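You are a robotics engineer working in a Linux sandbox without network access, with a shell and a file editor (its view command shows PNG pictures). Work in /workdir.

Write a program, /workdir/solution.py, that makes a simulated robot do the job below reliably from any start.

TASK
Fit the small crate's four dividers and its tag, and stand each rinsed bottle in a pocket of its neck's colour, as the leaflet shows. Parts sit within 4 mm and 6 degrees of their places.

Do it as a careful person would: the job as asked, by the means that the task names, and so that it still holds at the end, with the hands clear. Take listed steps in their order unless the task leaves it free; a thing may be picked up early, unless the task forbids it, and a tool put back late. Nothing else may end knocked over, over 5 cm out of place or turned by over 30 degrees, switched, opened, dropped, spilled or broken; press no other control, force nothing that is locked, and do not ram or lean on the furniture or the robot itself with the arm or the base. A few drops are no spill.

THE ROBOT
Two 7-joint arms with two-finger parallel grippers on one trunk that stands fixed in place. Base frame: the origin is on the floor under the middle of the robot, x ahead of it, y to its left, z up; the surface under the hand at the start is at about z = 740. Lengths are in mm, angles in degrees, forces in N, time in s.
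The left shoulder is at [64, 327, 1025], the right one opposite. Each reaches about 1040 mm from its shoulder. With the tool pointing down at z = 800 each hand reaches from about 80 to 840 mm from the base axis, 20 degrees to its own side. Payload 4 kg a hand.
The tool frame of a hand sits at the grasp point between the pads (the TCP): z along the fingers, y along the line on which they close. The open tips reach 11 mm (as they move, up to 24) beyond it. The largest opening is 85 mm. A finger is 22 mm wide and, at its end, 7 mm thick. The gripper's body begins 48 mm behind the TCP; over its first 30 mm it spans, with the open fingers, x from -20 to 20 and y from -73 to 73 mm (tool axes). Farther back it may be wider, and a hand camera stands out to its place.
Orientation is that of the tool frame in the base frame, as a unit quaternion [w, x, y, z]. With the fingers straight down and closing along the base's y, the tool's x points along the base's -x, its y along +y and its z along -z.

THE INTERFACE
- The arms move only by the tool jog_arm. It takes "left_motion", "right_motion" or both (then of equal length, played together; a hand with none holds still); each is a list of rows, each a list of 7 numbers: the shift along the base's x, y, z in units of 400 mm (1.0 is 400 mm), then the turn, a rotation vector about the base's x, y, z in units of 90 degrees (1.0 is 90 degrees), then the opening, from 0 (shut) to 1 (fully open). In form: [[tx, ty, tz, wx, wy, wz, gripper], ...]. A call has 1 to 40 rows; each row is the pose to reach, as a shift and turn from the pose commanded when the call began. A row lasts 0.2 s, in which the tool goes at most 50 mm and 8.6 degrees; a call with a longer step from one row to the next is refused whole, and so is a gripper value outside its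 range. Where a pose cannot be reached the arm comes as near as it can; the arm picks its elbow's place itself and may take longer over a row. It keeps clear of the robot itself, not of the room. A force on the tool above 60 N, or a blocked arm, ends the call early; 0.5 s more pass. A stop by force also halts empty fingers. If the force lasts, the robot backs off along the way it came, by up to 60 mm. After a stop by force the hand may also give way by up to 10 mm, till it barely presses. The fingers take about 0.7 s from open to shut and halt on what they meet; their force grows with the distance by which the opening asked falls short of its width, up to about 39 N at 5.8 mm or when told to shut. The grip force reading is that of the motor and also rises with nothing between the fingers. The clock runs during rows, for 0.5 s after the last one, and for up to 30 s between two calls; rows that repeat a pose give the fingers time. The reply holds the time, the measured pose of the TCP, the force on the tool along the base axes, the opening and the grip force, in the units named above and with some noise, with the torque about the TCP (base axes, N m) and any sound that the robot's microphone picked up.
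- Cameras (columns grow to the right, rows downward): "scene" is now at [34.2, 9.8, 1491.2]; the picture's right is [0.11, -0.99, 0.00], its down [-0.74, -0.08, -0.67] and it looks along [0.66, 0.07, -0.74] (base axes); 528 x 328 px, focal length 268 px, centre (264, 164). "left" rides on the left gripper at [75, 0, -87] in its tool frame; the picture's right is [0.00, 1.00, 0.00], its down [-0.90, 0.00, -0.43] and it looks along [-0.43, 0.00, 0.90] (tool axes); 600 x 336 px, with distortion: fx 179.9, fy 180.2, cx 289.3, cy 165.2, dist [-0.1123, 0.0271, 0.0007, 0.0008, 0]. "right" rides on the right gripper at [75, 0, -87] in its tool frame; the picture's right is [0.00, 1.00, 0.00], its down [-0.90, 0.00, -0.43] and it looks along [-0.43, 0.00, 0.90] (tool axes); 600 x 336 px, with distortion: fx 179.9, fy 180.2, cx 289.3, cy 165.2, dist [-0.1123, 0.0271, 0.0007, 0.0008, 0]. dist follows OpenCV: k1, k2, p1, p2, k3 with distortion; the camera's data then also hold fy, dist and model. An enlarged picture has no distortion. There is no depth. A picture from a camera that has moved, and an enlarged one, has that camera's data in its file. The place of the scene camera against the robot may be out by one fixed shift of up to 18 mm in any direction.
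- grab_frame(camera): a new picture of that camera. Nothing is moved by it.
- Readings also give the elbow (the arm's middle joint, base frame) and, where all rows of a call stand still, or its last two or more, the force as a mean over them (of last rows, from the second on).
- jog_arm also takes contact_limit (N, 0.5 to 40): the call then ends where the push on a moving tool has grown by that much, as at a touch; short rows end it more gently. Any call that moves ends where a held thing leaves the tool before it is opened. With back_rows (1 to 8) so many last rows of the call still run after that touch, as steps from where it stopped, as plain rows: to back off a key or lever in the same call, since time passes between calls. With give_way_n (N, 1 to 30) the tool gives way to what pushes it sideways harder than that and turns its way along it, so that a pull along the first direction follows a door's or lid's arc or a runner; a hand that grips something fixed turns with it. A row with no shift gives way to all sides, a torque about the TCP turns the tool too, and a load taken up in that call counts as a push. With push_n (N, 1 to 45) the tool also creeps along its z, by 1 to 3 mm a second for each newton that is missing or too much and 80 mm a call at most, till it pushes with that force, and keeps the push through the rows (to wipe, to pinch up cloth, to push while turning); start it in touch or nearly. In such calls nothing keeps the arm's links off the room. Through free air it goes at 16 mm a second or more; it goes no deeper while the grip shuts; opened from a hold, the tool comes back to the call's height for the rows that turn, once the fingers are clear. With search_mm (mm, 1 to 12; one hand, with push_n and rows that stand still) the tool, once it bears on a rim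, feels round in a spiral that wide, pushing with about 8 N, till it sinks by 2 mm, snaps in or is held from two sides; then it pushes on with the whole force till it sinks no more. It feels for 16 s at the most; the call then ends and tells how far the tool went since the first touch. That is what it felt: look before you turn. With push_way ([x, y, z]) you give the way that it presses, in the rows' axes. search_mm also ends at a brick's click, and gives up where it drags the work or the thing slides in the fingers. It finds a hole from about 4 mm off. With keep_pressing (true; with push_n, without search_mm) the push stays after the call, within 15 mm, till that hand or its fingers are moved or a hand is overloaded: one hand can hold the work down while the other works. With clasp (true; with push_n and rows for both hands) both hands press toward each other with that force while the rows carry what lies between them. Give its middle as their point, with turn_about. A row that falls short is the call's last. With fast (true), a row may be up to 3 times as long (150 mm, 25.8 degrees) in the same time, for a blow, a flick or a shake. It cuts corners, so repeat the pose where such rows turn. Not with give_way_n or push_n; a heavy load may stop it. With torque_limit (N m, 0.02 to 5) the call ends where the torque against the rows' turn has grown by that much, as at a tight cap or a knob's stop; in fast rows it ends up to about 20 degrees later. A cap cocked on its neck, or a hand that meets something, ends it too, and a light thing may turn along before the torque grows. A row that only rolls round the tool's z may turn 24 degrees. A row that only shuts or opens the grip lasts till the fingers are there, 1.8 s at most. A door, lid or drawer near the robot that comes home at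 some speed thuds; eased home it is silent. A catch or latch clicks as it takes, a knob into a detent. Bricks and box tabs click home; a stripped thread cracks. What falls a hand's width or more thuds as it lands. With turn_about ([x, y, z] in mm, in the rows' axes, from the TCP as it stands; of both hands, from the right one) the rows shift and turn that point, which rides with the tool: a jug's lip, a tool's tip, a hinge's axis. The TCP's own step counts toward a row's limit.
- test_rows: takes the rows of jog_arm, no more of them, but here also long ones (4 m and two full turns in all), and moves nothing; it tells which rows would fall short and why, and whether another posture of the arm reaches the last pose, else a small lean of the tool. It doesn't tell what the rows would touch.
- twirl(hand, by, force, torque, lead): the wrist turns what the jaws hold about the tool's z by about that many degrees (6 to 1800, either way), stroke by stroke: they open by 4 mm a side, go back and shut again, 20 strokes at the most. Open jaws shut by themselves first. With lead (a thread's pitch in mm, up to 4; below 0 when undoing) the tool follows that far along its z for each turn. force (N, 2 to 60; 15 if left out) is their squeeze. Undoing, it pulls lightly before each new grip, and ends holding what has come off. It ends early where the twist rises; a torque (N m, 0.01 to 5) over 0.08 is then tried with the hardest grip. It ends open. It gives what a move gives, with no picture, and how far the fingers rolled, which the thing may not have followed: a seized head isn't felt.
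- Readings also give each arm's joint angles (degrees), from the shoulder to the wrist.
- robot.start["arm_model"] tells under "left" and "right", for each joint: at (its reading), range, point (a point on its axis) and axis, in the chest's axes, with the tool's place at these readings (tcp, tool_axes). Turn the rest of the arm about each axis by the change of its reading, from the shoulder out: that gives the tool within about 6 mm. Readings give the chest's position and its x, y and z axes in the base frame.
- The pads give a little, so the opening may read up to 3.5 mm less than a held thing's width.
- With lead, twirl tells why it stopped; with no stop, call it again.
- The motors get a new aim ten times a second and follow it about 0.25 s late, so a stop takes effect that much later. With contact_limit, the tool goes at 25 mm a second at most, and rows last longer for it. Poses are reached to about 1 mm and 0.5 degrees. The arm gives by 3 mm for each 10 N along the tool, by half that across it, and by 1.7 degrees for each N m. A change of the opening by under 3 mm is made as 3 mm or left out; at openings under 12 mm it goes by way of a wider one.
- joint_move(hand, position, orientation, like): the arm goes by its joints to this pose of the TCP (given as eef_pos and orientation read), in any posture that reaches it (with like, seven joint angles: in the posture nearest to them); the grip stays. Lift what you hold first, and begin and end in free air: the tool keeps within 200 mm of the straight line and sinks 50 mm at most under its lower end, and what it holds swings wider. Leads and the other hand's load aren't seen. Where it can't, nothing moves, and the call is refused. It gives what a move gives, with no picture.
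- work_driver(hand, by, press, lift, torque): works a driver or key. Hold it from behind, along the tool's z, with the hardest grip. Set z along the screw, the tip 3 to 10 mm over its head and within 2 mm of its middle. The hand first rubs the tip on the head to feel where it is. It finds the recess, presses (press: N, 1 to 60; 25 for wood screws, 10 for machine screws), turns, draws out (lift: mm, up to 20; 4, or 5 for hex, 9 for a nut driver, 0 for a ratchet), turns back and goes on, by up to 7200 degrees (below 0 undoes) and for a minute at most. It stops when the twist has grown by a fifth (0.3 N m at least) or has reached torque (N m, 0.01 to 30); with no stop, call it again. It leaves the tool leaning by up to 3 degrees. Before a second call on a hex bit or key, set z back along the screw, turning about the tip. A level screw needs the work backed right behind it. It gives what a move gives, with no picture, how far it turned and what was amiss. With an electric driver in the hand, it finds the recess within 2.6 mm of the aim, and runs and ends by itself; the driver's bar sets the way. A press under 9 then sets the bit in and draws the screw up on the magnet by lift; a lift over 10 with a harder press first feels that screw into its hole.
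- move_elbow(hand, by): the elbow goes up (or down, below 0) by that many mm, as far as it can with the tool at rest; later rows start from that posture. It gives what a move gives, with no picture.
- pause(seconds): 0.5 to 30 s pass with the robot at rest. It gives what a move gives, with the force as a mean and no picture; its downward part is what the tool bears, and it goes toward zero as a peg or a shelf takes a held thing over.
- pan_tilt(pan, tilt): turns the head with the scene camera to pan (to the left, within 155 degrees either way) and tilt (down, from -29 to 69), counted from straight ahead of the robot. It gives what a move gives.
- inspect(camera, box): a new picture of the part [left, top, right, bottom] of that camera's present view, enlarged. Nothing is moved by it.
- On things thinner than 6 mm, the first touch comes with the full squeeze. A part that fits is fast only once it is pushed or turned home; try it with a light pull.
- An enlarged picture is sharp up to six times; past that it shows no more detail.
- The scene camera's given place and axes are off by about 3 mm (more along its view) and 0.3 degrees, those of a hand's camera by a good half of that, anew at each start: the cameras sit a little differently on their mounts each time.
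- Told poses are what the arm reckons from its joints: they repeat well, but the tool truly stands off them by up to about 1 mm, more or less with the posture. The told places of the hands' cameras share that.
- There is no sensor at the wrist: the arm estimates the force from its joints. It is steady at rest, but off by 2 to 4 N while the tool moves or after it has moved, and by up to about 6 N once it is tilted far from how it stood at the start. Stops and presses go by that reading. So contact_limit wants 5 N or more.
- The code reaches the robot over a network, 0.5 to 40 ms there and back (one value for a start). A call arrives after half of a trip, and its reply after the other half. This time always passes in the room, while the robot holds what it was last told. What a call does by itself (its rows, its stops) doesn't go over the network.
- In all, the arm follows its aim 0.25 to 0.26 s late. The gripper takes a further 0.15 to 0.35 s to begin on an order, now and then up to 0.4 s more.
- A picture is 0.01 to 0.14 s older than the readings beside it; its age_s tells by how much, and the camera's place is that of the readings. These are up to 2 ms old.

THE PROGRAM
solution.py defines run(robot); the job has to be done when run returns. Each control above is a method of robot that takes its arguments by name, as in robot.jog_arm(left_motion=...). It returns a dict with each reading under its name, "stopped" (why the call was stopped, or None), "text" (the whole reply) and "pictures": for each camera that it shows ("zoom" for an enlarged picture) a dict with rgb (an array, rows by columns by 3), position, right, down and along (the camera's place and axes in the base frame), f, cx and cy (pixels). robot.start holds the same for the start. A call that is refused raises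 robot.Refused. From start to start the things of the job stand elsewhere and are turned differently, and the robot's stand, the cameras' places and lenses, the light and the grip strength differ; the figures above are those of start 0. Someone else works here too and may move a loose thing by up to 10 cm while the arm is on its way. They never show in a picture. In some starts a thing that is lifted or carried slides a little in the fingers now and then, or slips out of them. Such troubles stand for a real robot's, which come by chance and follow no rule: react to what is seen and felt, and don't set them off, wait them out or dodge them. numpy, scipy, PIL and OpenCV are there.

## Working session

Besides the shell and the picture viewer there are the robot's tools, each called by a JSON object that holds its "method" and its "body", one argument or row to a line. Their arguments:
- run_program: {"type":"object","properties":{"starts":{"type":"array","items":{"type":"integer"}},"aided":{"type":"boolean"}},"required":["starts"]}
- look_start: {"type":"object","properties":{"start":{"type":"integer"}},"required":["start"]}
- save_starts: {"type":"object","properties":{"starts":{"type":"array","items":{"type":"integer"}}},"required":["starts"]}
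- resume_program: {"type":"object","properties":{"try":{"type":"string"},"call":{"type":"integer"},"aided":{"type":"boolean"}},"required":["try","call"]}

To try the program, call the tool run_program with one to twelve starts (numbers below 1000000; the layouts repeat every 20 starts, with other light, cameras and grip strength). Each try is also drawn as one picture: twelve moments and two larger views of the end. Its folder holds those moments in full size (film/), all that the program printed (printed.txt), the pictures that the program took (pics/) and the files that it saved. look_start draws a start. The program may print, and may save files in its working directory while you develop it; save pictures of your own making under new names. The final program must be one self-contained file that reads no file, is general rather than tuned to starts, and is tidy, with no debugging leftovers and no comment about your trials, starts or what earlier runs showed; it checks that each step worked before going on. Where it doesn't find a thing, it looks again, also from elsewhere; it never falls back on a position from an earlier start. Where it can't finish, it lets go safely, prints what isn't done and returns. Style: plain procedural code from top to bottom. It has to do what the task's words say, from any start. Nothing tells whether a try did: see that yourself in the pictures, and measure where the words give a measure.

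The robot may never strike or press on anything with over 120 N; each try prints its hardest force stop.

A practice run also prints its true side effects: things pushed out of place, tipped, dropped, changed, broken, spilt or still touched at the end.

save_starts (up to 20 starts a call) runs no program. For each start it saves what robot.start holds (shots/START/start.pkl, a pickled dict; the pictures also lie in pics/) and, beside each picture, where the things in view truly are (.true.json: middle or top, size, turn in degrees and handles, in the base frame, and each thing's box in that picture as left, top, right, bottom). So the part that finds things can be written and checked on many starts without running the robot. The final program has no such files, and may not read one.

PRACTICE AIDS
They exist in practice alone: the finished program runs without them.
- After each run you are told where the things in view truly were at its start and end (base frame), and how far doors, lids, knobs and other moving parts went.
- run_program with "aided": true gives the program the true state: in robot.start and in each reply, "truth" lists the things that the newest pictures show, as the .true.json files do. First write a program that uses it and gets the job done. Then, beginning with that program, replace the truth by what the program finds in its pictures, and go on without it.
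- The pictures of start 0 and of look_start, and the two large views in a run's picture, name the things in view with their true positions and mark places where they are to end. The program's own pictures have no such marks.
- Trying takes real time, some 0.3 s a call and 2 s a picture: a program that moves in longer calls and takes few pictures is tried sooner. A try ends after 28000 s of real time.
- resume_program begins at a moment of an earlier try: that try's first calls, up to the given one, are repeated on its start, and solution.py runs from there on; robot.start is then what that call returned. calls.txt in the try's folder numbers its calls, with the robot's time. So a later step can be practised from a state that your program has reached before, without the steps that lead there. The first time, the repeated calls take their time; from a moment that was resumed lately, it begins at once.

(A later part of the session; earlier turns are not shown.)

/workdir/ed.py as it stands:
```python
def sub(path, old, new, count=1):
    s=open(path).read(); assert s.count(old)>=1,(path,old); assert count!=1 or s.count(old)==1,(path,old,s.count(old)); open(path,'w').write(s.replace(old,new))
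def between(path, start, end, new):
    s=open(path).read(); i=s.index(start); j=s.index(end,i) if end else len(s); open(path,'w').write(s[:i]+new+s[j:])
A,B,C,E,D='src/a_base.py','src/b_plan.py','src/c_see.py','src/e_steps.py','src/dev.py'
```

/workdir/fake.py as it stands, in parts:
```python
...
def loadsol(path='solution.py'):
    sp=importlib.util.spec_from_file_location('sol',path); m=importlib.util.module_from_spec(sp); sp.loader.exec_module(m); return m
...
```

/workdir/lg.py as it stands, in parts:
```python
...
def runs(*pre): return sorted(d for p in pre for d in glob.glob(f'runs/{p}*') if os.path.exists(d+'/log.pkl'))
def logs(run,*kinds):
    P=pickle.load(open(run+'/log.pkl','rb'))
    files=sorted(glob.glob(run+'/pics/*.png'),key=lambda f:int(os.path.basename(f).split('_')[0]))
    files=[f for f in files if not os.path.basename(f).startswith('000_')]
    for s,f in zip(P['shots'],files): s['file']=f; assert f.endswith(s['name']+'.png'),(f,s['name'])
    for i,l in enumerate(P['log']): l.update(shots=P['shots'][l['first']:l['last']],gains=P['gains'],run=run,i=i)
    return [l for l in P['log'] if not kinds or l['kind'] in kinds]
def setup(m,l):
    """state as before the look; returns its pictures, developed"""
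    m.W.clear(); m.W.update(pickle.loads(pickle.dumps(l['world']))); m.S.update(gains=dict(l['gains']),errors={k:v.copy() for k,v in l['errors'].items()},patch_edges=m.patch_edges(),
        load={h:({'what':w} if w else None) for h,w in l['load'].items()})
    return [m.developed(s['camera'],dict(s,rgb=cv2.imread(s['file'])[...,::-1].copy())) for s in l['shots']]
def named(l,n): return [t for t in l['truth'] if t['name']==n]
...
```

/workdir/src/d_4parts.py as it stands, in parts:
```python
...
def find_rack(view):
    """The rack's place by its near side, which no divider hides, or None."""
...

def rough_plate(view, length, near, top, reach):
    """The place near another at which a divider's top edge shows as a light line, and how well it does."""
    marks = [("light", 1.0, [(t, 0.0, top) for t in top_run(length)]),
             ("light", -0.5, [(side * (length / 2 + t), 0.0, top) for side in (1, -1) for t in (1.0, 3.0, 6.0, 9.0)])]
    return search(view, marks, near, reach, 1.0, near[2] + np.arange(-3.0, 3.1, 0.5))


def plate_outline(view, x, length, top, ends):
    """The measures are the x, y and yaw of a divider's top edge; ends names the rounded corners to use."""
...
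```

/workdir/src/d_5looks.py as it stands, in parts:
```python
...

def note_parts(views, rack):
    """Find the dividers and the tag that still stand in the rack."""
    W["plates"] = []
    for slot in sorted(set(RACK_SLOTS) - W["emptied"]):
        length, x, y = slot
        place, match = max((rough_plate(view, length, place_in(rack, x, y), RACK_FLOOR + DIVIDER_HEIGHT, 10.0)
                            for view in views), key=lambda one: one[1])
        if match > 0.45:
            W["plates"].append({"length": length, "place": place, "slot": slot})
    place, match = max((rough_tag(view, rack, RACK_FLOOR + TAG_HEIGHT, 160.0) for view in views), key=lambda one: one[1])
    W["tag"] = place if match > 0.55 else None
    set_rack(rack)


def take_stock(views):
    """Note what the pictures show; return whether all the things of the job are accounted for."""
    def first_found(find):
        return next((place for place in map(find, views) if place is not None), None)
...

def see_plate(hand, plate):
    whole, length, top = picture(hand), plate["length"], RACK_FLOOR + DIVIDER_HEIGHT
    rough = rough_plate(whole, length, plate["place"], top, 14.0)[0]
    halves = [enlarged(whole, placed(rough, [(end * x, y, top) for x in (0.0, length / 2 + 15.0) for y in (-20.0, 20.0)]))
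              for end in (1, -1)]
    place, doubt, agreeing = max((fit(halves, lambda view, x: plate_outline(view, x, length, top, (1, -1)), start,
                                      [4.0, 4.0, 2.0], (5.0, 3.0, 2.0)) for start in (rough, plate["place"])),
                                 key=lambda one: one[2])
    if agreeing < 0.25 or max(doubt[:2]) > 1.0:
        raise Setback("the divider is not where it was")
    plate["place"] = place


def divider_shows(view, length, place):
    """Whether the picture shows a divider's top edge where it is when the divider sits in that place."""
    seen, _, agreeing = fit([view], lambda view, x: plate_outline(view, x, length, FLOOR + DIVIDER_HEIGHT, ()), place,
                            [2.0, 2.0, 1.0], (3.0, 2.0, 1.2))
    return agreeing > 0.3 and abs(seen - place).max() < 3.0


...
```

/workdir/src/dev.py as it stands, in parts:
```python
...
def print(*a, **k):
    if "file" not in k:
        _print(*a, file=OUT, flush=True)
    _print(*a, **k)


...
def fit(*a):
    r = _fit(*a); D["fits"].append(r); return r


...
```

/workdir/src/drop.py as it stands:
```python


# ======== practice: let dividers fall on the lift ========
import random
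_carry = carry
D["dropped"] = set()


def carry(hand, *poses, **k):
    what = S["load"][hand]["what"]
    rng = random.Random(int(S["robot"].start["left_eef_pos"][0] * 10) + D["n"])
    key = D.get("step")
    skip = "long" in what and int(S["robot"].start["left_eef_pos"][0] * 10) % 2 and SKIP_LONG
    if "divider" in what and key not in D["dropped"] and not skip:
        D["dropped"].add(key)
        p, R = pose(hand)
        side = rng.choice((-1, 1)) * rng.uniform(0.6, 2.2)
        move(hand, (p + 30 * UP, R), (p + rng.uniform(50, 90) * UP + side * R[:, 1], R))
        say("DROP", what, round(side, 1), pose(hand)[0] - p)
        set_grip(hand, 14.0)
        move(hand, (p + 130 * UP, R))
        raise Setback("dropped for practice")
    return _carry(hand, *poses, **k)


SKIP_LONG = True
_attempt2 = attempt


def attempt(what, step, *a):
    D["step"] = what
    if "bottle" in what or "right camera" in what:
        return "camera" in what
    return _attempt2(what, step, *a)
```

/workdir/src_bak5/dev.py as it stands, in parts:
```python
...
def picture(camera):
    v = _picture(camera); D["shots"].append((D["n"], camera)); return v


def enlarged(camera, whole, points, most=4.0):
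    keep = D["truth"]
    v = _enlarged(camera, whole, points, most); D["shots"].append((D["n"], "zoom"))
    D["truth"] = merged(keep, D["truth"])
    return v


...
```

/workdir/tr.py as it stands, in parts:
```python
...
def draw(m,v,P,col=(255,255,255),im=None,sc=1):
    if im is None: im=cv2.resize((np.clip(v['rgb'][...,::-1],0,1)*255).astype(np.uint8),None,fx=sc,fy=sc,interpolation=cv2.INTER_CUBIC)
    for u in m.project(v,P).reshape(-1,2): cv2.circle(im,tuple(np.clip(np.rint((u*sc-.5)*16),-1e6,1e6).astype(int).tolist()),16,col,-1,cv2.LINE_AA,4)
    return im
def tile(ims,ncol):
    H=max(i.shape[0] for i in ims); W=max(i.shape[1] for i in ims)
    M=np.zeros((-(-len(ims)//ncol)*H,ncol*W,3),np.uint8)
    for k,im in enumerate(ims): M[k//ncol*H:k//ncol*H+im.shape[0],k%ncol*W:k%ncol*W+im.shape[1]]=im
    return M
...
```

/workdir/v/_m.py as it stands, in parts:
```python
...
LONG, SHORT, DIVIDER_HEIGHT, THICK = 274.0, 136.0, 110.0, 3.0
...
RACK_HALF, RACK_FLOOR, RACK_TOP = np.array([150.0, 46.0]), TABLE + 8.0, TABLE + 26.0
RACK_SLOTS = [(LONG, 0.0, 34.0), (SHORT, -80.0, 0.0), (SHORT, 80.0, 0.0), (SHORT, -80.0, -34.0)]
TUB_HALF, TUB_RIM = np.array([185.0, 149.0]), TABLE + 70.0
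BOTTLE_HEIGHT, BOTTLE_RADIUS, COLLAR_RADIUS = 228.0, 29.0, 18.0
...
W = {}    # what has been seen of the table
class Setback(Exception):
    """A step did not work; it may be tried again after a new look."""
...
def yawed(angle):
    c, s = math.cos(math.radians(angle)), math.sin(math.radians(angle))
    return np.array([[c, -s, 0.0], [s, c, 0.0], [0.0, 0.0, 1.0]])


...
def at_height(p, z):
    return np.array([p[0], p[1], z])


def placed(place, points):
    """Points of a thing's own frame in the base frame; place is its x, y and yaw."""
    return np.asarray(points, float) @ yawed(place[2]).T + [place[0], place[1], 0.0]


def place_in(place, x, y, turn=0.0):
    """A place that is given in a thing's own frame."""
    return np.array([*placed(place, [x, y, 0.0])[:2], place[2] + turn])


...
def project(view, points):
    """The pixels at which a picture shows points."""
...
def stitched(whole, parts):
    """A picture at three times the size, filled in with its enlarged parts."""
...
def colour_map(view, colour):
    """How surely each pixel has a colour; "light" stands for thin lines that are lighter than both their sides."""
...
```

{"method": "run_program", "body": {
  "starts": [161,162,164,166,170,179],
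  "aided": true
}}

```text
start 161: the program ran to its end; ended at 298 s after 265 calls; force stops 0; side effects: none; picture: runs/016_start161/film.png
truly, at the start (base frame, mm): small crate middle [639.0, 139.0, 800.0], turned 0.0 degrees; long divider middle [438.0, 137.0, 803.0], turned -94.0 degrees; short divider middle [409.0, 219.0, 803.0], turned -94.0 degrees; short divider middle [399.0, 59.0, 803.0], turned -94.0 degrees; short divider middle [375.0, 221.0, 803.0], turned -94.0 degrees; crate tag middle [365.0, 61.0, 785.0], turned -94.0 degrees; green-necked bottle middle [530.0, -215.0, 772.0], turned 87.0 degrees; green-necked bottle middle [461.0, 354.0, 854.0], turned 79.0 degrees; orange-necked bottle middle [521.0, -366.0, 772.0], turned -93.0 degrees; orange-necked bottle middle [356.0, 345.0, 854.0], turned 171.0 degrees; pink-necked bottle middle [542.0, -139.0, 772.0], turned 87.0 degrees; pink-necked bottle middle [577.0, 305.0, 854.0], turned 96.0 degrees; purple-necked bottle middle [533.0, -291.0, 772.0], turned 87.0 degrees; purple-necked bottle middle [371.0, 453.0, 854.0], turned -125.0 degrees; divider rack middle [404.0, 139.0, 753.0], turned -94.0 degrees; small tub middle [531.0, -253.0, 775.0], turned -93.0 degrees
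truly, at the end (base frame, mm): small crate middle [656.0, 121.0, 800.0], turned 75.0 degrees; long divider middle [655.0, 117.0, 801.0], turned -105.0 degrees; short divider middle [502.0, 208.0, 755.0], turned -92.0 degrees; short divider middle [464.0, 54.0, 760.0], turned -94.0 degrees; short divider middle [638.0, 50.0, 801.0], turned -15.0 degrees; crate tag middle [365.0, 61.0, 785.0], turned -94.0 degrees; green-necked bottle middle [530.0, -215.0, 772.0], turned 87.0 degrees; green-necked bottle middle [461.0, 354.0, 854.0], turned 79.0 degrees; orange-necked bottle middle [521.0, -366.0, 772.0], turned -93.0 degrees; orange-necked bottle middle [356.0, 345.0, 854.0], turned 171.0 degrees; pink-necked bottle middle [542.0, -139.0, 772.0], turned 87.0 degrees; pink-necked bottle middle [577.0, 305.0, 854.0], turned 96.0 degrees; purple-necked bottle middle [533.0, -291.0, 772.0], turned 87.0 degrees; purple-necked bottle middle [371.0, 453.0, 854.0], turned -125.0 degrees
Setback with the long divider: dropped for practice
Setback with short divider 1: dropped for practice
Setback with short divider 2: dropped for practice
Setback with short divider 2: a short divider is not in the rack
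Not done: short divider 2, short divider 3, green bottle 1, green bottle 2, orange bottle 1, orange bottle 2, pink bottle 1, pink bottle 2, purple bottle 1, purple bottle 2, the tag

start 162: the program ran to its end; ended at 240 s after 220 calls; force stops 0; side effects: none; picture: runs/016_start162/film.png
truly, at the start (base frame, mm): small crate middle [595.0, 151.0, 800.0], turned -92.0 degrees; long divider middle [430.0, 95.0, 803.0], turned -101.0 degrees; short divider middle [412.0, 180.0, 803.0], turned -101.0 degrees; short divider middle [381.0, 23.0, 803.0], turned -101.0 degrees; short divider middle [378.0, 186.0, 803.0], turned -101.0 degrees; crate tag middle [347.0, 29.0, 785.0], turned -101.0 degrees; green-necked bottle middle [564.0, -252.0, 772.0], turned 87.0 degrees; green-necked bottle middle [424.0, 366.0, 854.0], turned 123.0 degrees; orange-necked bottle middle [558.0, -403.0, 772.0], turned -93.0 degrees; orange-necked bottle middle [590.0, 477.0, 854.0], turned -168.0 degrees; pink-necked bottle middle [576.0, -176.0, 772.0], turned 87.0 degrees; pink-necked bottle middle [553.0, 354.0, 854.0], turned -106.0 degrees; purple-necked bottle middle [569.0, -328.0, 772.0], turned 87.0 degrees; purple-necked bottle middle [459.0, 470.0, 854.0], turned -68.0 degrees; divider rack middle [396.0, 101.0, 753.0], turned -101.0 degrees; small tub middle [567.0, -290.0, 775.0], turned -93.0 degrees
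truly, at the end (base frame, mm): small crate middle [595.0, 151.0, 800.0], turned -92.0 degrees; long divider middle [595.0, 155.0, 801.0], turned -92.0 degrees; short divider middle [598.0, 224.0, 801.0], turned -2.0 degrees; short divider middle [352.0, 28.0, 811.0], turned -101.0 degrees; short divider middle [375.0, 193.0, 803.0], turned -101.0 degrees; crate tag middle [345.0, 30.0, 785.0], turned -101.0 degrees; green-necked bottle middle [564.0, -252.0, 772.0], turned 87.0 degrees; green-necked bottle middle [424.0, 366.0, 854.0], turned 123.0 degrees; orange-necked bottle middle [558.0, -403.0, 772.0], turned -93.0 degrees; orange-necked bottle middle [590.0, 477.0, 854.0], turned -168.0 degrees; pink-necked bottle middle [576.0, -176.0, 772.0], turned 87.0 degrees; pink-necked bottle middle [553.0, 354.0, 854.0], turned -106.0 degrees; purple-necked bottle middle [569.0, -328.0, 772.0], turned 87.0 degrees; purple-necked bottle middle [459.0, 470.0, 854.0], turned -68.0 degrees
Setback with short divider 1: dropped for practice
Setback with short divider 2: dropped for practice
Setback with short divider 2: a short divider is not in the rack
Not done: short divider 2, short divider 3, green bottle 1, green bottle 2, orange bottle 1, orange bottle 2, pink bottle 1, pink bottle 2, purple bottle 1, purple bottle 2, the tag

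start 164: the program ran to its end; ended at 103 s after 104 calls; force stops 0; side effects: none; picture: runs/016_start164/film.png
truly, at the start (base frame, mm): small crate middle [528.0, 128.0, 800.0], turned -90.0 degrees; long divider middle [411.0, 159.0, 803.0], turned -88.0 degrees; short divider middle [373.0, 237.0, 803.0], turned -88.0 degrees; short divider middle [380.0, 77.0, 803.0], turned -88.0 degrees; short divider middle [339.0, 236.0, 803.0], turned -88.0 degrees; crate tag middle [346.0, 76.0, 785.0], turned -88.0 degrees; green-necked bottle middle [458.0, -219.0, 772.0], turned 91.0 degrees; green-necked bottle middle [465.0, 379.0, 854.0], turned -164.0 degrees; orange-necked bottle middle [461.0, -371.0, 772.0], turned -89.0 degrees; orange-necked bottle middle [648.0, 339.0, 854.0], turned -2.0 degrees; pink-necked bottle middle [465.0, -143.0, 772.0], turned 91.0 degrees; pink-necked bottle middle [598.0, 467.0, 854.0], turned 132.0 degrees; purple-necked bottle middle [468.0, -295.0, 772.0], turned 91.0 degrees; purple-necked bottle middle [307.0, 382.0, 854.0], turned -97.0 degrees; small tub middle [463.0, -257.0, 775.0], turned -89.0 degrees; leaflet middle [771.0, -183.0, 873.0], turned -92.0 degrees
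truly, at the end (base frame, mm): small crate middle [529.0, 128.0, 800.0], turned -90.0 degrees; long divider middle [427.0, 159.0, 818.0], turned -89.0 degrees; short divider middle [373.0, 237.0, 803.0], turned -88.0 degrees; short divider middle [380.0, 77.0, 803.0], turned -88.0 degrees; short divider middle [339.0, 236.0, 803.0], turned -88.0 degrees; crate tag middle [346.0, 76.0, 785.0], turned -88.0 degrees; green-necked bottle middle [458.0, -219.0, 772.0], turned 91.0 degrees; green-necked bottle middle [465.0, 379.0, 854.0], turned -164.0 degrees; orange-necked bottle middle [461.0, -371.0, 772.0], turned -89.0 degrees; orange-necked bottle middle [648.0, 339.0, 854.0], turned -2.0 degrees; pink-necked bottle middle [465.0, -143.0, 772.0], turned 91.0 degrees; pink-necked bottle middle [598.0, 467.0, 854.0], turned 132.0 degrees; purple-necked bottle middle [468.0, -295.0, 772.0], turned 91.0 degrees; purple-necked bottle middle [307.0, 382.0, 854.0], turned -97.0 degrees
Setback with the long divider: dropped for practice
Setback with the long divider: the long divider is not in the rack
Not done: the long divider, short divider 1, short divider 2, short divider 3, green bottle 1, green bottle 2, orange bottle 1, orange bottle 2, pink bottle 1, pink bottle 2, purple bottle 1, purple bottle 2, the tag

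start 166: the program ran to its end; ended at 187 s after 174 calls; force stops 0; side effects: none; picture: runs/016_start166/film.png
truly, at the start (base frame, mm): small crate middle [547.0, 58.0, 800.0], turned -87.0 degrees; long divider middle [420.0, 77.0, 803.0], turned -92.0 degrees; short divider middle [389.0, 158.0, 803.0], turned -92.0 degrees; short divider middle [384.0, -2.0, 803.0], turned -92.0 degrees; short divider middle [355.0, 159.0, 803.0], turned -92.0 degrees; crate tag middle [350.0, -1.0, 785.0], turned -92.0 degrees; green-necked bottle middle [500.0, -277.0, 772.0], turned 87.0 degrees; green-necked bottle middle [780.0, 279.0, 854.0], turned -21.0 degrees; orange-necked bottle middle [492.0, -429.0, 772.0], turned -93.0 degrees; orange-necked bottle middle [463.0, 424.0, 854.0], turned 42.0 degrees; pink-necked bottle middle [512.0, -201.0, 772.0], turned 87.0 degrees; pink-necked bottle middle [463.0, 316.0, 854.0], turned -39.0 degrees; purple-necked bottle middle [504.0, -353.0, 772.0], turned 87.0 degrees; purple-necked bottle middle [593.0, 297.0, 854.0], turned -77.0 degrees; small tub middle [502.0, -315.0, 775.0], turned -93.0 degrees; divider rack middle [386.0, 78.0, 753.0], turned -92.0 degrees
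truly, at the end (base frame, mm): small crate middle [547.0, 58.0, 800.0], turned -87.0 degrees; long divider middle [547.0, 63.0, 801.0], turned -87.0 degrees; short divider middle [384.0, 157.0, 803.0], turned -91.0 degrees; short divider middle [357.0, -1.0, 810.0], turned -91.0 degrees; short divider middle [358.0, 158.0, 803.0], turned -91.0 degrees; crate tag middle [348.0, -2.0, 785.0], turned -91.0 degrees; green-necked bottle middle [500.0, -277.0, 772.0], turned 87.0 degrees; green-necked bottle middle [780.0, 279.0, 854.0], turned -21.0 degrees; orange-necked bottle middle [492.0, -429.0, 772.0], turned -93.0 degrees; orange-necked bottle middle [463.0, 424.0, 854.0], turned 42.0 degrees; pink-necked bottle middle [512.0, -201.0, 772.0], turned 87.0 degrees; pink-necked bottle middle [463.0, 316.0, 854.0], turned -39.0 degrees; purple-necked bottle middle [504.0, -353.0, 772.0], turned 87.0 degrees; purple-necked bottle middle [593.0, 297.0, 854.0], turned -77.0 degrees
Setback with the long divider: dropped for practice
Setback with short divider 1: dropped for practice
Setback with short divider 1: something is in the way of a short divider
Not done: short divider 1, short divider 2, short divider 3, green bottle 1, green bottle 2, orange bottle 1, orange bottle 2, pink bottle 1, pink bottle 2, purple bottle 1, purple bottle 2, the tag

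start 170: the program ran to its end; ended at 307 s after 289 calls; force stops 0; side effects: none; picture: runs/016_start170/film.png
truly, at the start (base frame, mm): small crate middle [658.0, 140.0, 800.0], turned -174.0 degrees; long divider middle [459.0, 105.0, 803.0], turned -90.0 degrees; short divider middle [425.0, 185.0, 803.0], turned -90.0 degrees; short divider middle [425.0, 25.0, 803.0], turned -90.0 degrees; short divider middle [391.0, 185.0, 803.0], turned -90.0 degrees; crate tag middle [391.0, 25.0, 785.0], turned -90.0 degrees; green-necked bottle middle [587.0, -249.0, 772.0], turned 92.0 degrees; green-necked bottle middle [519.0, 360.0, 854.0], turned 98.0 degrees; orange-necked bottle middle [592.0, -401.0, 772.0], turned -88.0 degrees; orange-necked bottle middle [401.0, 313.0, 854.0], turned -170.0 degrees; pink-necked bottle middle [593.0, -173.0, 772.0], turned 92.0 degrees; pink-necked bottle middle [755.0, 361.0, 854.0], turned -55.0 degrees; purple-necked bottle middle [598.0, -325.0, 772.0], turned 92.0 degrees; purple-necked bottle middle [620.0, 375.0, 854.0], turned -97.0 degrees; divider rack middle [425.0, 105.0, 753.0], turned -90.0 degrees; small tub middle [593.0, -287.0, 775.0], turned -88.0 degrees
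truly, at the end (base frame, mm): small crate middle [659.0, 140.0, 800.0], turned -173.0 degrees; long divider middle [663.0, 140.0, 801.0], turned -174.0 degrees; short divider middle [732.0, 148.0, 801.0], turned -83.0 degrees; short divider middle [474.0, 23.0, 791.0], turned -91.0 degrees; short divider middle [664.0, 140.0, 801.0], turned -83.0 degrees; crate tag middle [395.0, 26.0, 786.0], turned -91.0 degrees; green-necked bottle middle [587.0, -249.0, 772.0], turned 92.0 degrees; green-necked bottle middle [519.0, 360.0, 854.0], turned 98.0 degrees; orange-necked bottle middle [592.0, -401.0, 772.0], turned -88.0 degrees; orange-necked bottle middle [401.0, 313.0, 854.0], turned -170.0 degrees; pink-necked bottle middle [593.0, -173.0, 772.0], turned 92.0 degrees; pink-necked bottle middle [755.0, 361.0, 854.0], turned -55.0 degrees; purple-necked bottle middle [598.0, -325.0, 772.0], turned 92.0 degrees; purple-necked bottle middle [620.0, 375.0, 854.0], turned -97.0 degrees
Setback with short divider 1: dropped for practice
Setback with short divider 2: dropped for practice
Setback with short divider 3: a short divider is not in the rack
Setback with short divider 3: a short divider is not in the rack
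Not done: short divider 3, green bottle 1, green bottle 2, orange bottle 1, orange bottle 2, pink bottle 1, pink bottle 2, purple bottle 1, purple bottle 2, the tag

start 179: the program ran to its end; ended at 301 s after 286 calls; force stops 0; side effects: none; picture: runs/016_start179/film.png
truly, at the start (base frame, mm): small crate middle [617.0, 112.0, 800.0], turned -90.0 degrees; long divider middle [481.0, 108.0, 803.0], turned -97.0 degrees; short divider middle [457.0, 192.0, 803.0], turned -97.0 degrees; short divider middle [438.0, 33.0, 803.0], turned -97.0 degrees; short divider middle [423.0, 196.0, 803.0], turned -97.0 degrees; crate tag middle [404.0, 37.0, 785.0], turned -97.0 degrees; green-necked bottle middle [608.0, -249.0, 772.0], turned 90.0 degrees; green-necked bottle middle [661.0, 328.0, 854.0], turned 139.0 degrees; orange-necked bottle middle [608.0, -401.0, 772.0], turned -90.0 degrees; orange-necked bottle middle [484.0, 361.0, 854.0], turned 1.0 degrees; pink-necked bottle middle [616.0, -173.0, 772.0], turned 90.0 degrees; pink-necked bottle middle [648.0, 518.0, 854.0], turned -166.0 degrees; purple-necked bottle middle [616.0, -325.0, 772.0], turned 90.0 degrees; purple-necked bottle middle [496.0, 477.0, 854.0], turned 163.0 degrees; divider rack middle [447.0, 112.0, 753.0], turned -97.0 degrees; small tub middle [612.0, -287.0, 775.0], turned -90.0 degrees
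truly, at the end (base frame, mm): small crate middle [617.0, 112.0, 800.0], turned -90.0 degrees; long divider middle [618.0, 116.0, 801.0], turned -90.0 degrees; short divider middle [618.0, 186.0, 801.0], turned 180.0 degrees; short divider middle [403.0, 37.0, 810.0], turned -96.0 degrees; short divider middle [617.0, 116.0, 801.0], turned 0.0 degrees; crate tag middle [395.0, 38.0, 785.0], turned -96.0 degrees; green-necked bottle middle [608.0, -249.0, 772.0], turned 90.0 degrees; green-necked bottle middle [661.0, 328.0, 854.0], turned 139.0 degrees; orange-necked bottle middle [608.0, -401.0, 772.0], turned -90.0 degrees; orange-necked bottle middle [484.0, 361.0, 854.0], turned 1.0 degrees; pink-necked bottle middle [616.0, -173.0, 772.0], turned 90.0 degrees; pink-necked bottle middle [648.0, 518.0, 854.0], turned -166.0 degrees; purple-necked bottle middle [616.0, -325.0, 772.0], turned 90.0 degrees; purple-necked bottle middle [496.0, 477.0, 854.0], turned 163.0 degrees
Setback with short divider 1: dropped for practice
Setback with short divider 2: dropped for practice
Setback with short divider 3: a short divider is not in the rack
Setback with short divider 3: a short divider is not in the rack
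Not done: short divider 3, green bottle 1, green bottle 2, orange bottle 1, orange bottle 2, pink bottle 1, pink bottle 2, purple bottle 1, purple bottle 2, the tag
```

```bash
cd /workdir && for d in runs/016*; do echo == $d; grep -E "^(DROP|NEW .*divider |Setback.*not)" $d/log.txt | cut -c1-120; done
```

```text
== runs/016_start161
DROP the long divider 0.8 [ 0.8 -0.1 84.4]
NEW long divider [438.0, 148.0, 803.0] -94.0 0  call 82
DROP a short divider 1.1 [-1.1  0.1 68. ]
NEW short divider [464.0, 54.0, 760.0] -94.0 110  call 140
DROP a short divider -2.0 [-2.   0.1 87.7]
NEW short divider [502.0, 208.0, 755.0] -92.0 104  call 225
Setback with short divider 2: a short divider is not in the rack
== runs/016_start162
DROP a short divider -1.5 [ 1.5 -0.3 58.2]
NEW short divider [352.0, 28.0, 811.0] -101.0 34  call 95
DROP a short divider -1.8 [-1.7  0.3 64.6]
NEW short divider [375.0, 193.0, 803.0] -101.0 5  call 180
Setback with short divider 2: a short divider is not in the rack
== runs/016_start164
DROP the long divider 1.4 [-1.4 -0.1 57.7]
NEW long divider [427.0, 159.0, 818.0] -89.0 20  call 64
Setback with the long divider: the long divider is not in the rack
== runs/016_start166
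DROP the long divider 1.1 [-1.1  0.  59.4]
NEW short divider [380.0, 158.0, 803.0] -92.0 0  call 87
NEW short divider [346.0, 159.0, 803.0] -92.0 0  call 87
NEW divider rack [378.0, 78.0, 753.0] -92.0 0  call 87
DROP a short divider -1.9 [ 1.9 -0.1 88.6]
NEW short divider [357.0, -1.0, 810.0] -91.0 32  call 122
== runs/016_start170
DROP a short divider 1.9 [-1.9  0.  69.7]
NEW short divider [473.0, 24.0, 787.0] -90.0 67  call 93
DROP a short divider -1.5 [ 1.5 -0.  88.3]
Setback with short divider 3: a short divider is not in the rack
Setback with short divider 3: a short divider is not in the rack
== runs/016_start179
DROP a short divider -2.1 [ 2.1 -0.2 64. ]
NEW short divider [410.0, 37.0, 810.0] -97.0 32  call 93
DROP a short divider 1.8 [-1.8  0.2 57. ]
NEW short divider [418.0, 191.0, 803.0] -97.0 5  call 178
NEW short divider [403.0, 37.0, 810.0] -96.0 33  call 229
NEW divider rack [440.0, 114.0, 753.0] -96.0 0  call 229
Setback with short divider 3: a short divider is not in the rack
Setback with short divider 3: a short divider is not in the rack
```

```bash
cd /workdir && export OMP_NUM_THREADS=1 && python3 - <<'E'
from ed import *
L='src/d_5looks.py'
between(L,"def note_parts(views, rack):","    place, match = max((rough_tag",'''def note_parts(views, rack):
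    """Find the dividers and the tag that are still in the rack; a divider that fell back into it may lean."""
    W["plates"], across = [], yawed(rack[2])[:, 1]
    views = [dict(view, maps={}) for view in views]
    for leans, slot in itertools.product(([0.0], LEANS), RACK_SLOTS):
        if slot in W["emptied"] or any(plate["slot"] == slot for plate in W["plates"]):
            continue
        length, x, y = slot
        place, match = max((rough_plate(view, length, place_in(rack, x, y + lean), leaning_top(lean), 10.0)
                            for view in views for lean in leans), key=lambda one: one[1])
        lean = np.dot(at_height(place - rack, 0.0), across) - y
        if match > 0.45:
            W["plates"].append({"slot": slot, "length": length, "place": place, "top": leaning_top(lean),
                                "lean": lean * across * (abs(lean) > 5.0)})
            for view in views:
                blank_out(view, placed(place, [(end * length / 2, 0.0, leaning_top(lean)) for end in (1, -1)]))
''')
between(L,"def see_plate(hand, plate):","def divider_shows",'''def see_plate(hand, plate):
    whole, length, top = picture(hand), plate["length"], plate["top"]
    rough = rough_plate(whole, length, plate["place"], top, 14.0)[0]
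    halves = [enlarged(whole, placed(rough, [(end * x, y, top) for x in (0.0, length / 2 + 15.0) for y in (-20.0, 20.0)]))
              for end in (1, -1)]
    spread = [4.0, 4.0, 2.0, 5.0 if plate["lean"].any() else 0.1]
    x, doubt, agreeing = max((fit(halves, lambda view, x: plate_outline(view, x, length, x[3], (1, -1)), [*start, top],
                                  spread, (5.0, 3.0, 2.0)) for start in (rough, plate["place"])), key=lambda one: one[2])
    if agreeing < 0.25 or max(doubt[:2]) > 1.0:
        raise Setback("the divider is not where it was")
    plate.update(place=x[:3], top=x[3])


''')
P='src/d_4parts.py'
sub(P,'''def rough_plate(''','''def leaning_top(lean):
    """The height of a divider's top edge that is so far beside its slot; past a point it is wedged in the slot's mouth."""
    if abs(lean) < 13.0:
        return RACK_FLOOR + DIVIDER_HEIGHT
    return RACK_TOP - 200.0 / abs(lean) + math.sqrt(DIVIDER_HEIGHT ** 2 - lean ** 2)


def blank_out(view, ends):
    """Strike a light line from a picture, so that it is not found twice."""
    a, b = np.rint(project(view, ends) - 0.5).astype(int).tolist()
    cv2.line(colour_map(view, "light"), a, b, 0.0, 5)


def rough_plate(''')
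sub(A,'''TUB_HALF, TUB_RIM =''','''LEANS = (-65.0, -50.0, -35.0, -20.0, 20.0, 35.0, 50.0, 65.0)       # of a divider's top edge, from over its slot
TUB_HALF, TUB_RIM =''')
E
cat > t_l.py <<'E'
from lg import *
import sys,time
m=loadsol()
for run in runs(*sys.argv[1:]):
    for l in logs(run,'survey'):
        if 'crate' not in l['world']: continue
        vs=setup(m,l); m.W.setdefault('emptied',set())
        if len(vs)<10: continue
        v=m.stitched(vs[0],vs[1:10]); rack=m.find_rack(v)
        if rack is None: print(run[-3:],'no rack'); continue
        t=time.process_time(); m.note_parts([v],rack); out=[]
        for p in m.W['plates']:
            lean=np.dot(m.at_height(p['place']-rack,0),m.yawed(rack[2])[:,1])-p['slot'][2]
            s=f"{m.RACK_SLOTS.index(p['slot'])}:{lean:.1f}"
            T=named(l,'long divider' if p['length']>200 else 'short divider')
            if T and abs(lean)>5:
                t_=min(T,key=lambda t:np.linalg.norm(np.array(t['centre'])[:2]-(p['place'][:2]-p['lean'][:2]/2)))
                s+=f"(top {p['top']:.0f} true {t_['centre'][2]+55*np.cos(np.radians(t_['tilt'])):.0f} tilt {t_['tilt']} d {np.linalg.norm(np.array(t_['centre'])[:2]-(p['place'][:2]-p['lean'][:2]/2)):.1f})"
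            out.append(s)
        print(run[-3:],l['n'],'in',len(m.W['let_in']),*out,f"{time.process_time()-t:.1f}s")
E
python3 t_l.py 016 013 015 | cut -c1-200
```

```text
122 305 in 4 0.5s
125 32 in 0 0:-2.0 1:-2.0 2:-2.0 3:-2.0 0.3s
125 76 in 0 1:0.0 2:-0.0 3:-2.0 0:-46.0(top 862 true 865 tilt 20 d 8.5) 0.4s
125 115 in 0 1:0.0 2:-0.0 3:-2.0 0:-46.0(top 862 true 865 tilt 20 d 8.5) 0.4s
125 153 in 0 1:0.0 2:-0.0 3:-2.0 0:-46.0(top 862 true 865 tilt 20 d 8.5) 0.4s
125 191 in 0 1:0.0 2:-0.0 3:-2.0 0:-46.0(top 862 true 865 tilt 20 d 8.5) 0.4s
125 229 in 0 1:0.0 2:-0.0 3:-2.0 0:-46.0(top 862 true 865 tilt 20 d 8.5) 0.4s
125 279 in 0 1:-4.8 2:-4.1 3:-3.0 0:-47.2(top 861 true 864 tilt 21 d 11.0) 0.4s
125 330 in 0 0:7.0(top 858 true 858 tilt 5 d 1.6) 1:-10.0(top 858 true 858 tilt 5 d 2.1) 2:-10.0(top 858 true 858 tilt 5 d 1.2) 3:-2.0 0.3s
125 409 in 1 0:-10.0(top 858 true 858 tilt 5 d 1.0) 1:-10.0(top 858 true 858 tilt 5 d 1.6) 3:7.0(top 858 true 858 tilt 5 d 3.4) 0.4s
125 432 in 1 0:-10.0(top 858 true 858 tilt 5 d 1.0) 1:-10.0(top 858 true 858 tilt 5 d 2.4) 3:7.0(top 858 true 858 tilt 5 d 3.4) 0.4s
125 483 in 1 0:-10.3(top 858 true 858 tilt 5 d 12.0) 1:-10.0(top 858 true 858 tilt 5 d 1.6) 3:7.1(top 858 true 858 tilt 5 d 3.4) 0.4s
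125 534 in 1 0:-10.0(top 858 true 858 tilt 5 d 1.0) 1:-10.0(top 858 true 858 tilt 5 d 2.4) 3:7.0(top 858 true 858 tilt 5 d 3.4) 0.5s
125 582 in 1 0:-10.0(top 858 true 858 tilt 5 d 1.0) 1:-10.0(top 858 true 858 tilt 5 d 2.4) 3:7.0(top 858 true 858 tilt 5 d 3.4) 0.5s
125 605 in 1 0:-10.0(top 858 true 858 tilt 5 d 1.0) 1:-10.0(top 858 true 858 tilt 5 d 1.6) 3:7.0(top 858 true 858 tilt 5 d 3.4) 0.4s
125 628 in 1 0:-10.0(top 858 true 858 tilt 5 d 1.0) 1:-10.0(top 858 true 858 tilt 5 d 2.4) 3:7.0(top 858 true 858 tilt 5 d 3.4) 0.5s
125 679 in 1 0:-10.3(top 858 true 858 tilt 5 d 12.0) 1:-9.9(top 858 true 858 tilt 5 d 3.3) 3:7.1(top 858 true 858 tilt 5 d 3.4) 0.4s
125 730 in 1 0:-10.0(top 858 true 858 tilt 5 d 1.0) 1:-10.0(top 858 true 858 tilt 5 d 2.4) 3:7.0(top 858 true 858 tilt 5 d 4.3) 0.5s
125 781 in 1 0:-9.9(top 858 true 858 tilt 5 d 1.4) 1:-9.9(top 858 true 858 tilt 5 d 3.3) 3:7.0(top 858 true 858 tilt 5 d 2.6) 0.4s
142 32 in 0 0:-2.4 1:-2.4 2:-1.8 3:-2.4 0.4s
142 316 in 4 0.1s
143 32 in 0 0:-0.6 1:-0.9 2:-0.0 3:-0.7 0.4s
145 32 in 0 0:-2.0 1:-2.0 2:-2.0 3:-2.0 0.4s
149 32 in 0 0:-3.0 1:-3.0 2:-2.0 3:-3.0 0.4s
149 615 in 5 0.1s
149 640 in 5 0.1s
149 694 in 5 0.1s
149 747 in 5 0.1s
150 32 in 0 0:-2.0 1:-1.0 2:-2.0 3:-1.0 0.5s
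151 34 in 0 0:-2.0 1:-1.0 2:-2.1 3:-1.0 0.4s
151 583 in 5 0.1s
156 32 in 0 0:-2.0 1:-3.0 2:-2.0 3:-2.0 0.4s
156 61 in 0 0:-3.0 1:-3.0 2:-2.0 3:-3.0 0.4s
157 31 in 0 0:-2.0 1:-2.0 2:-2.0 3:-2.0 0.4s
158 32 in 0 0:-2.0 1:-1.9 2:-2.0 3:-2.0 0.4s
159 32 in 0 0:-1.1 1:-0.1 2:-0.2 3:-0.2 0.4s
159 99 in 1 1:-0.1 2:-1.0 3:-0.2 0.4s
161 31 in 0 0:-2.0 1:-2.0 2:-1.1 3:-1.9 0.4s
161 79 in 0 0:-1.6 1:-2.0 2:-1.1 3:-1.9 0.4s
161 137 in 1 1:-1.9 3:-1.9 0.4s
161 222 in 2 0.4s
162 32 in 0 0:-3.9 1:-4.7 2:-3.1 3:-4.5 0.4s
162 92 in 1 1:-4.5 3:-4.5 2:-59.1(top 855 true 857 tilt 34 d 2.9) 0.4s
162 177 in 2 3:-70.3(top 848 true 858 tilt 5 d 32.4) 0.4s
164 31 in 0 0:-1.0 1:-1.0 2:-1.0 3:-0.1 0.4s
164 61 in 0 1:-0.0 2:-1.0 3:-0.1 0.5s
166 31 in 0 0:-3.0 1:-3.0 2:-1.0 3:-3.0 0.4s
166 61 in 0 0:-10.0(top 858 true 858 tilt 5 d 3.0) 1:-2.9 2:-1.0 3:-2.9 0.4s
166 119 in 1 1:-10.0(top 858 true 858 tilt 5 d 2.8) 3:7.0(top 858 true 858 tilt 5 d 2.8) 2:-57.0(top 857 true 857 tilt 32 d 1.7) 0.4s
170 32 in 0 0:-2.0 1:-2.0 2:-1.0 3:-2.0 0.4s
170 90 in 1 1:-1.0 3:-1.0 0.4s
170 176 in 2 3:7.0(top 858 true 858 tilt 5 d 1.7) 0.4s
170 246 in 3 0.4s
179 31 in 0 0:-2.0 1:-2.7 2:-1.9 3:-1.9 0.4s
179 90 in 1 1:-2.7 3:-1.9 2:-56.1(top 857 true 857 tilt 32 d 1.9) 0.4s
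179 175 in 2 3:-11.1(top 858 true 858 tilt 5 d 15.1) 2:-56.1(top 857 true 856 tilt 33 d 1.9) 0.4s
179 243 in 3 2:-57.0(top 857 true 856 tilt 33 d 2.7) 0.4s
```

```bash
cd /workdir && export OMP_NUM_THREADS=1 && python3 - <<'E'
from lg import *
m=loadsol(); ims=[]
for run,k in (('016_start162',2),('016_start164',1),('016_start170',1),('016_start161',3)):
    l=logs('runs/'+run,'survey')[k]
    vs=setup(m,l); v=m.stitched(vs[0],vs[1:10]); rack=m.find_rack(v); print(rack,l['world']['boxes']['rack'][0],l['world']['emptied'])
    im=draw(m,v,m.placed(rack,[(x,y,766) for x in(-150,150) for y in(-46,46)]),(0,255,0))
    u=m.project(v,[*rack[:2],810]).astype(int); c=lambda a:cv2.resize(np.ascontiguousarray(np.pad(a,((0,200),(0,0),(0,0)))[u[1]-112:u[1]+112,u[0]-200:u[0]+200]),(600,336))
    ims+=[c(im),c(cv2.cvtColor((m.colour_map(v,'light')*255).astype(np.uint8),cv2.COLOR_GRAY2BGR))]
cv2.imwrite('v/a.png',tile(ims[0::2]+ims[1::2][:2],3))
E
```

```text
[ 399.   101.  -101.5] [ 399.   101.  -101.5] {(274.0, 0.0, 34.0)}
[377.  158.  -87.5] [382. 158. -88.] set()
[426.  108.  -90.5] [430.  103.  -90.5] set()
[405.  137.  -93.5] [405.  136.  -93.5] {(274.0, 0.0, 34.0)}
```

View /workdir/v/a.png

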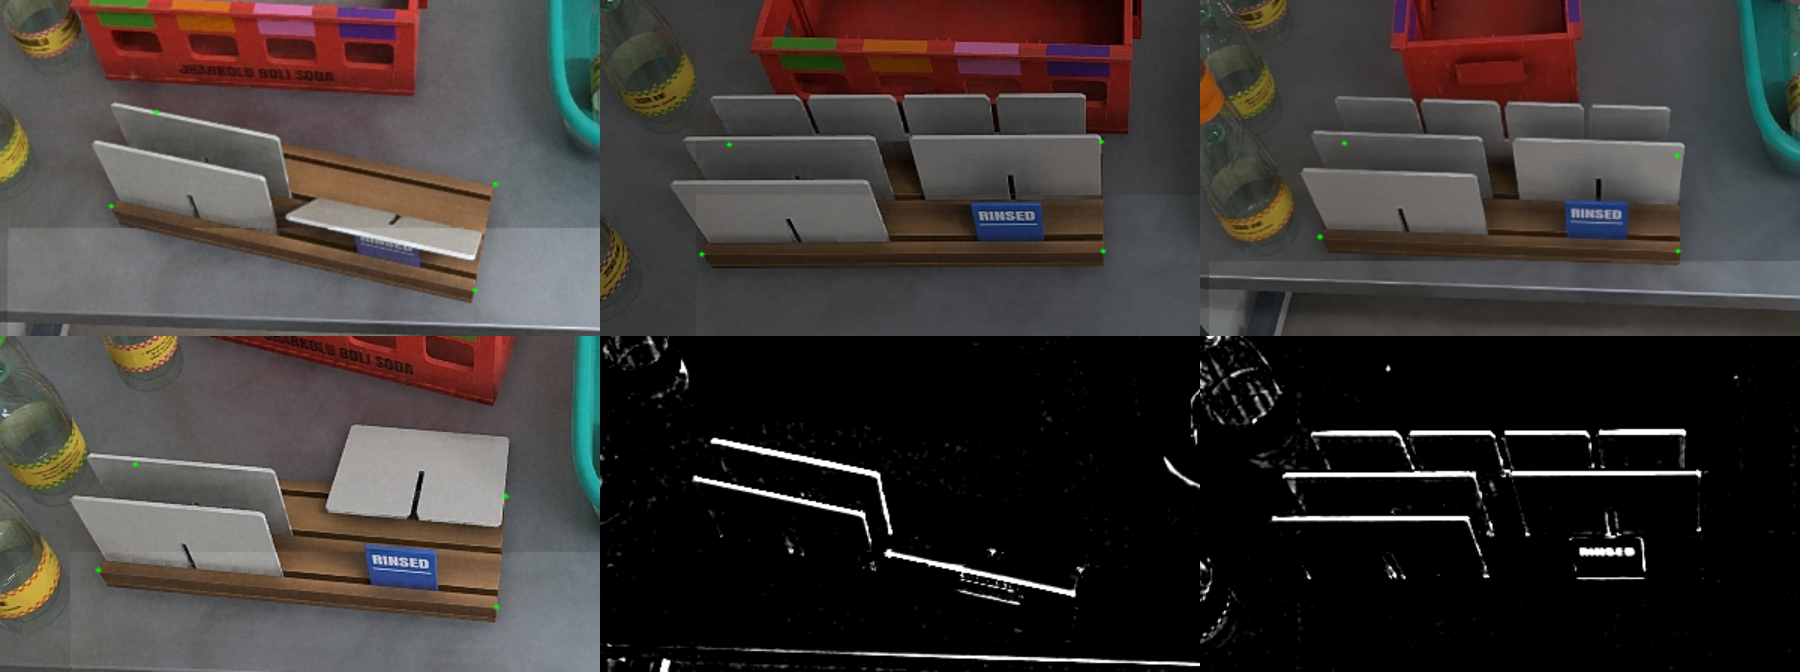

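```bash
cd /workdir && export OMP_NUM_THREADS=1 && python3 - <<'E'
from lg import *
m=loadsol(); ims=[]
for run,n in (('016_start162',177),('016_start164',61),('016_start170',90)):
    l=[l for l in logs('runs/'+run,'survey') if l['n']==n][0]
    vs=setup(m,l); v=m.stitched(vs[0],vs[1:10]); rack=m.find_rack(v); print(rack,l['world']['boxes']['rack'][0],l['world']['emptied'])
    im=draw(m,v,m.placed(rack,[(x,y,766) for x in(-150,150) for y in(-46,46)]),(0,255,0))
    u=m.project(v,[*rack[:2],820]).astype(int); c=lambda a:cv2.resize(np.ascontiguousarray(np.pad(a,((0,200),(0,0),(0,0)))[u[1]-112:u[1]+112,u[0]-200:u[0]+200]),(600,336))
    ims+=[c(im),c(cv2.cvtColor((m.colour_map(v,'light')*255).astype(np.uint8),cv2.COLOR_GRAY2BGR))]
cv2.imwrite('v/a.png',tile(ims[0::2]+ims[1::2],3))
E
```

```text
[ 458.    92.  -101.5] [ 399.   101.  -101.5] {(136.0, -80.0, 0.0), (274.0, 0.0, 34.0)}
[377.  158.  -87.5] [377.  158.  -87.5] set()
[425.  107.  -90.5] [426.  108.  -90.5] {(274.0, 0.0, 34.0)}
```

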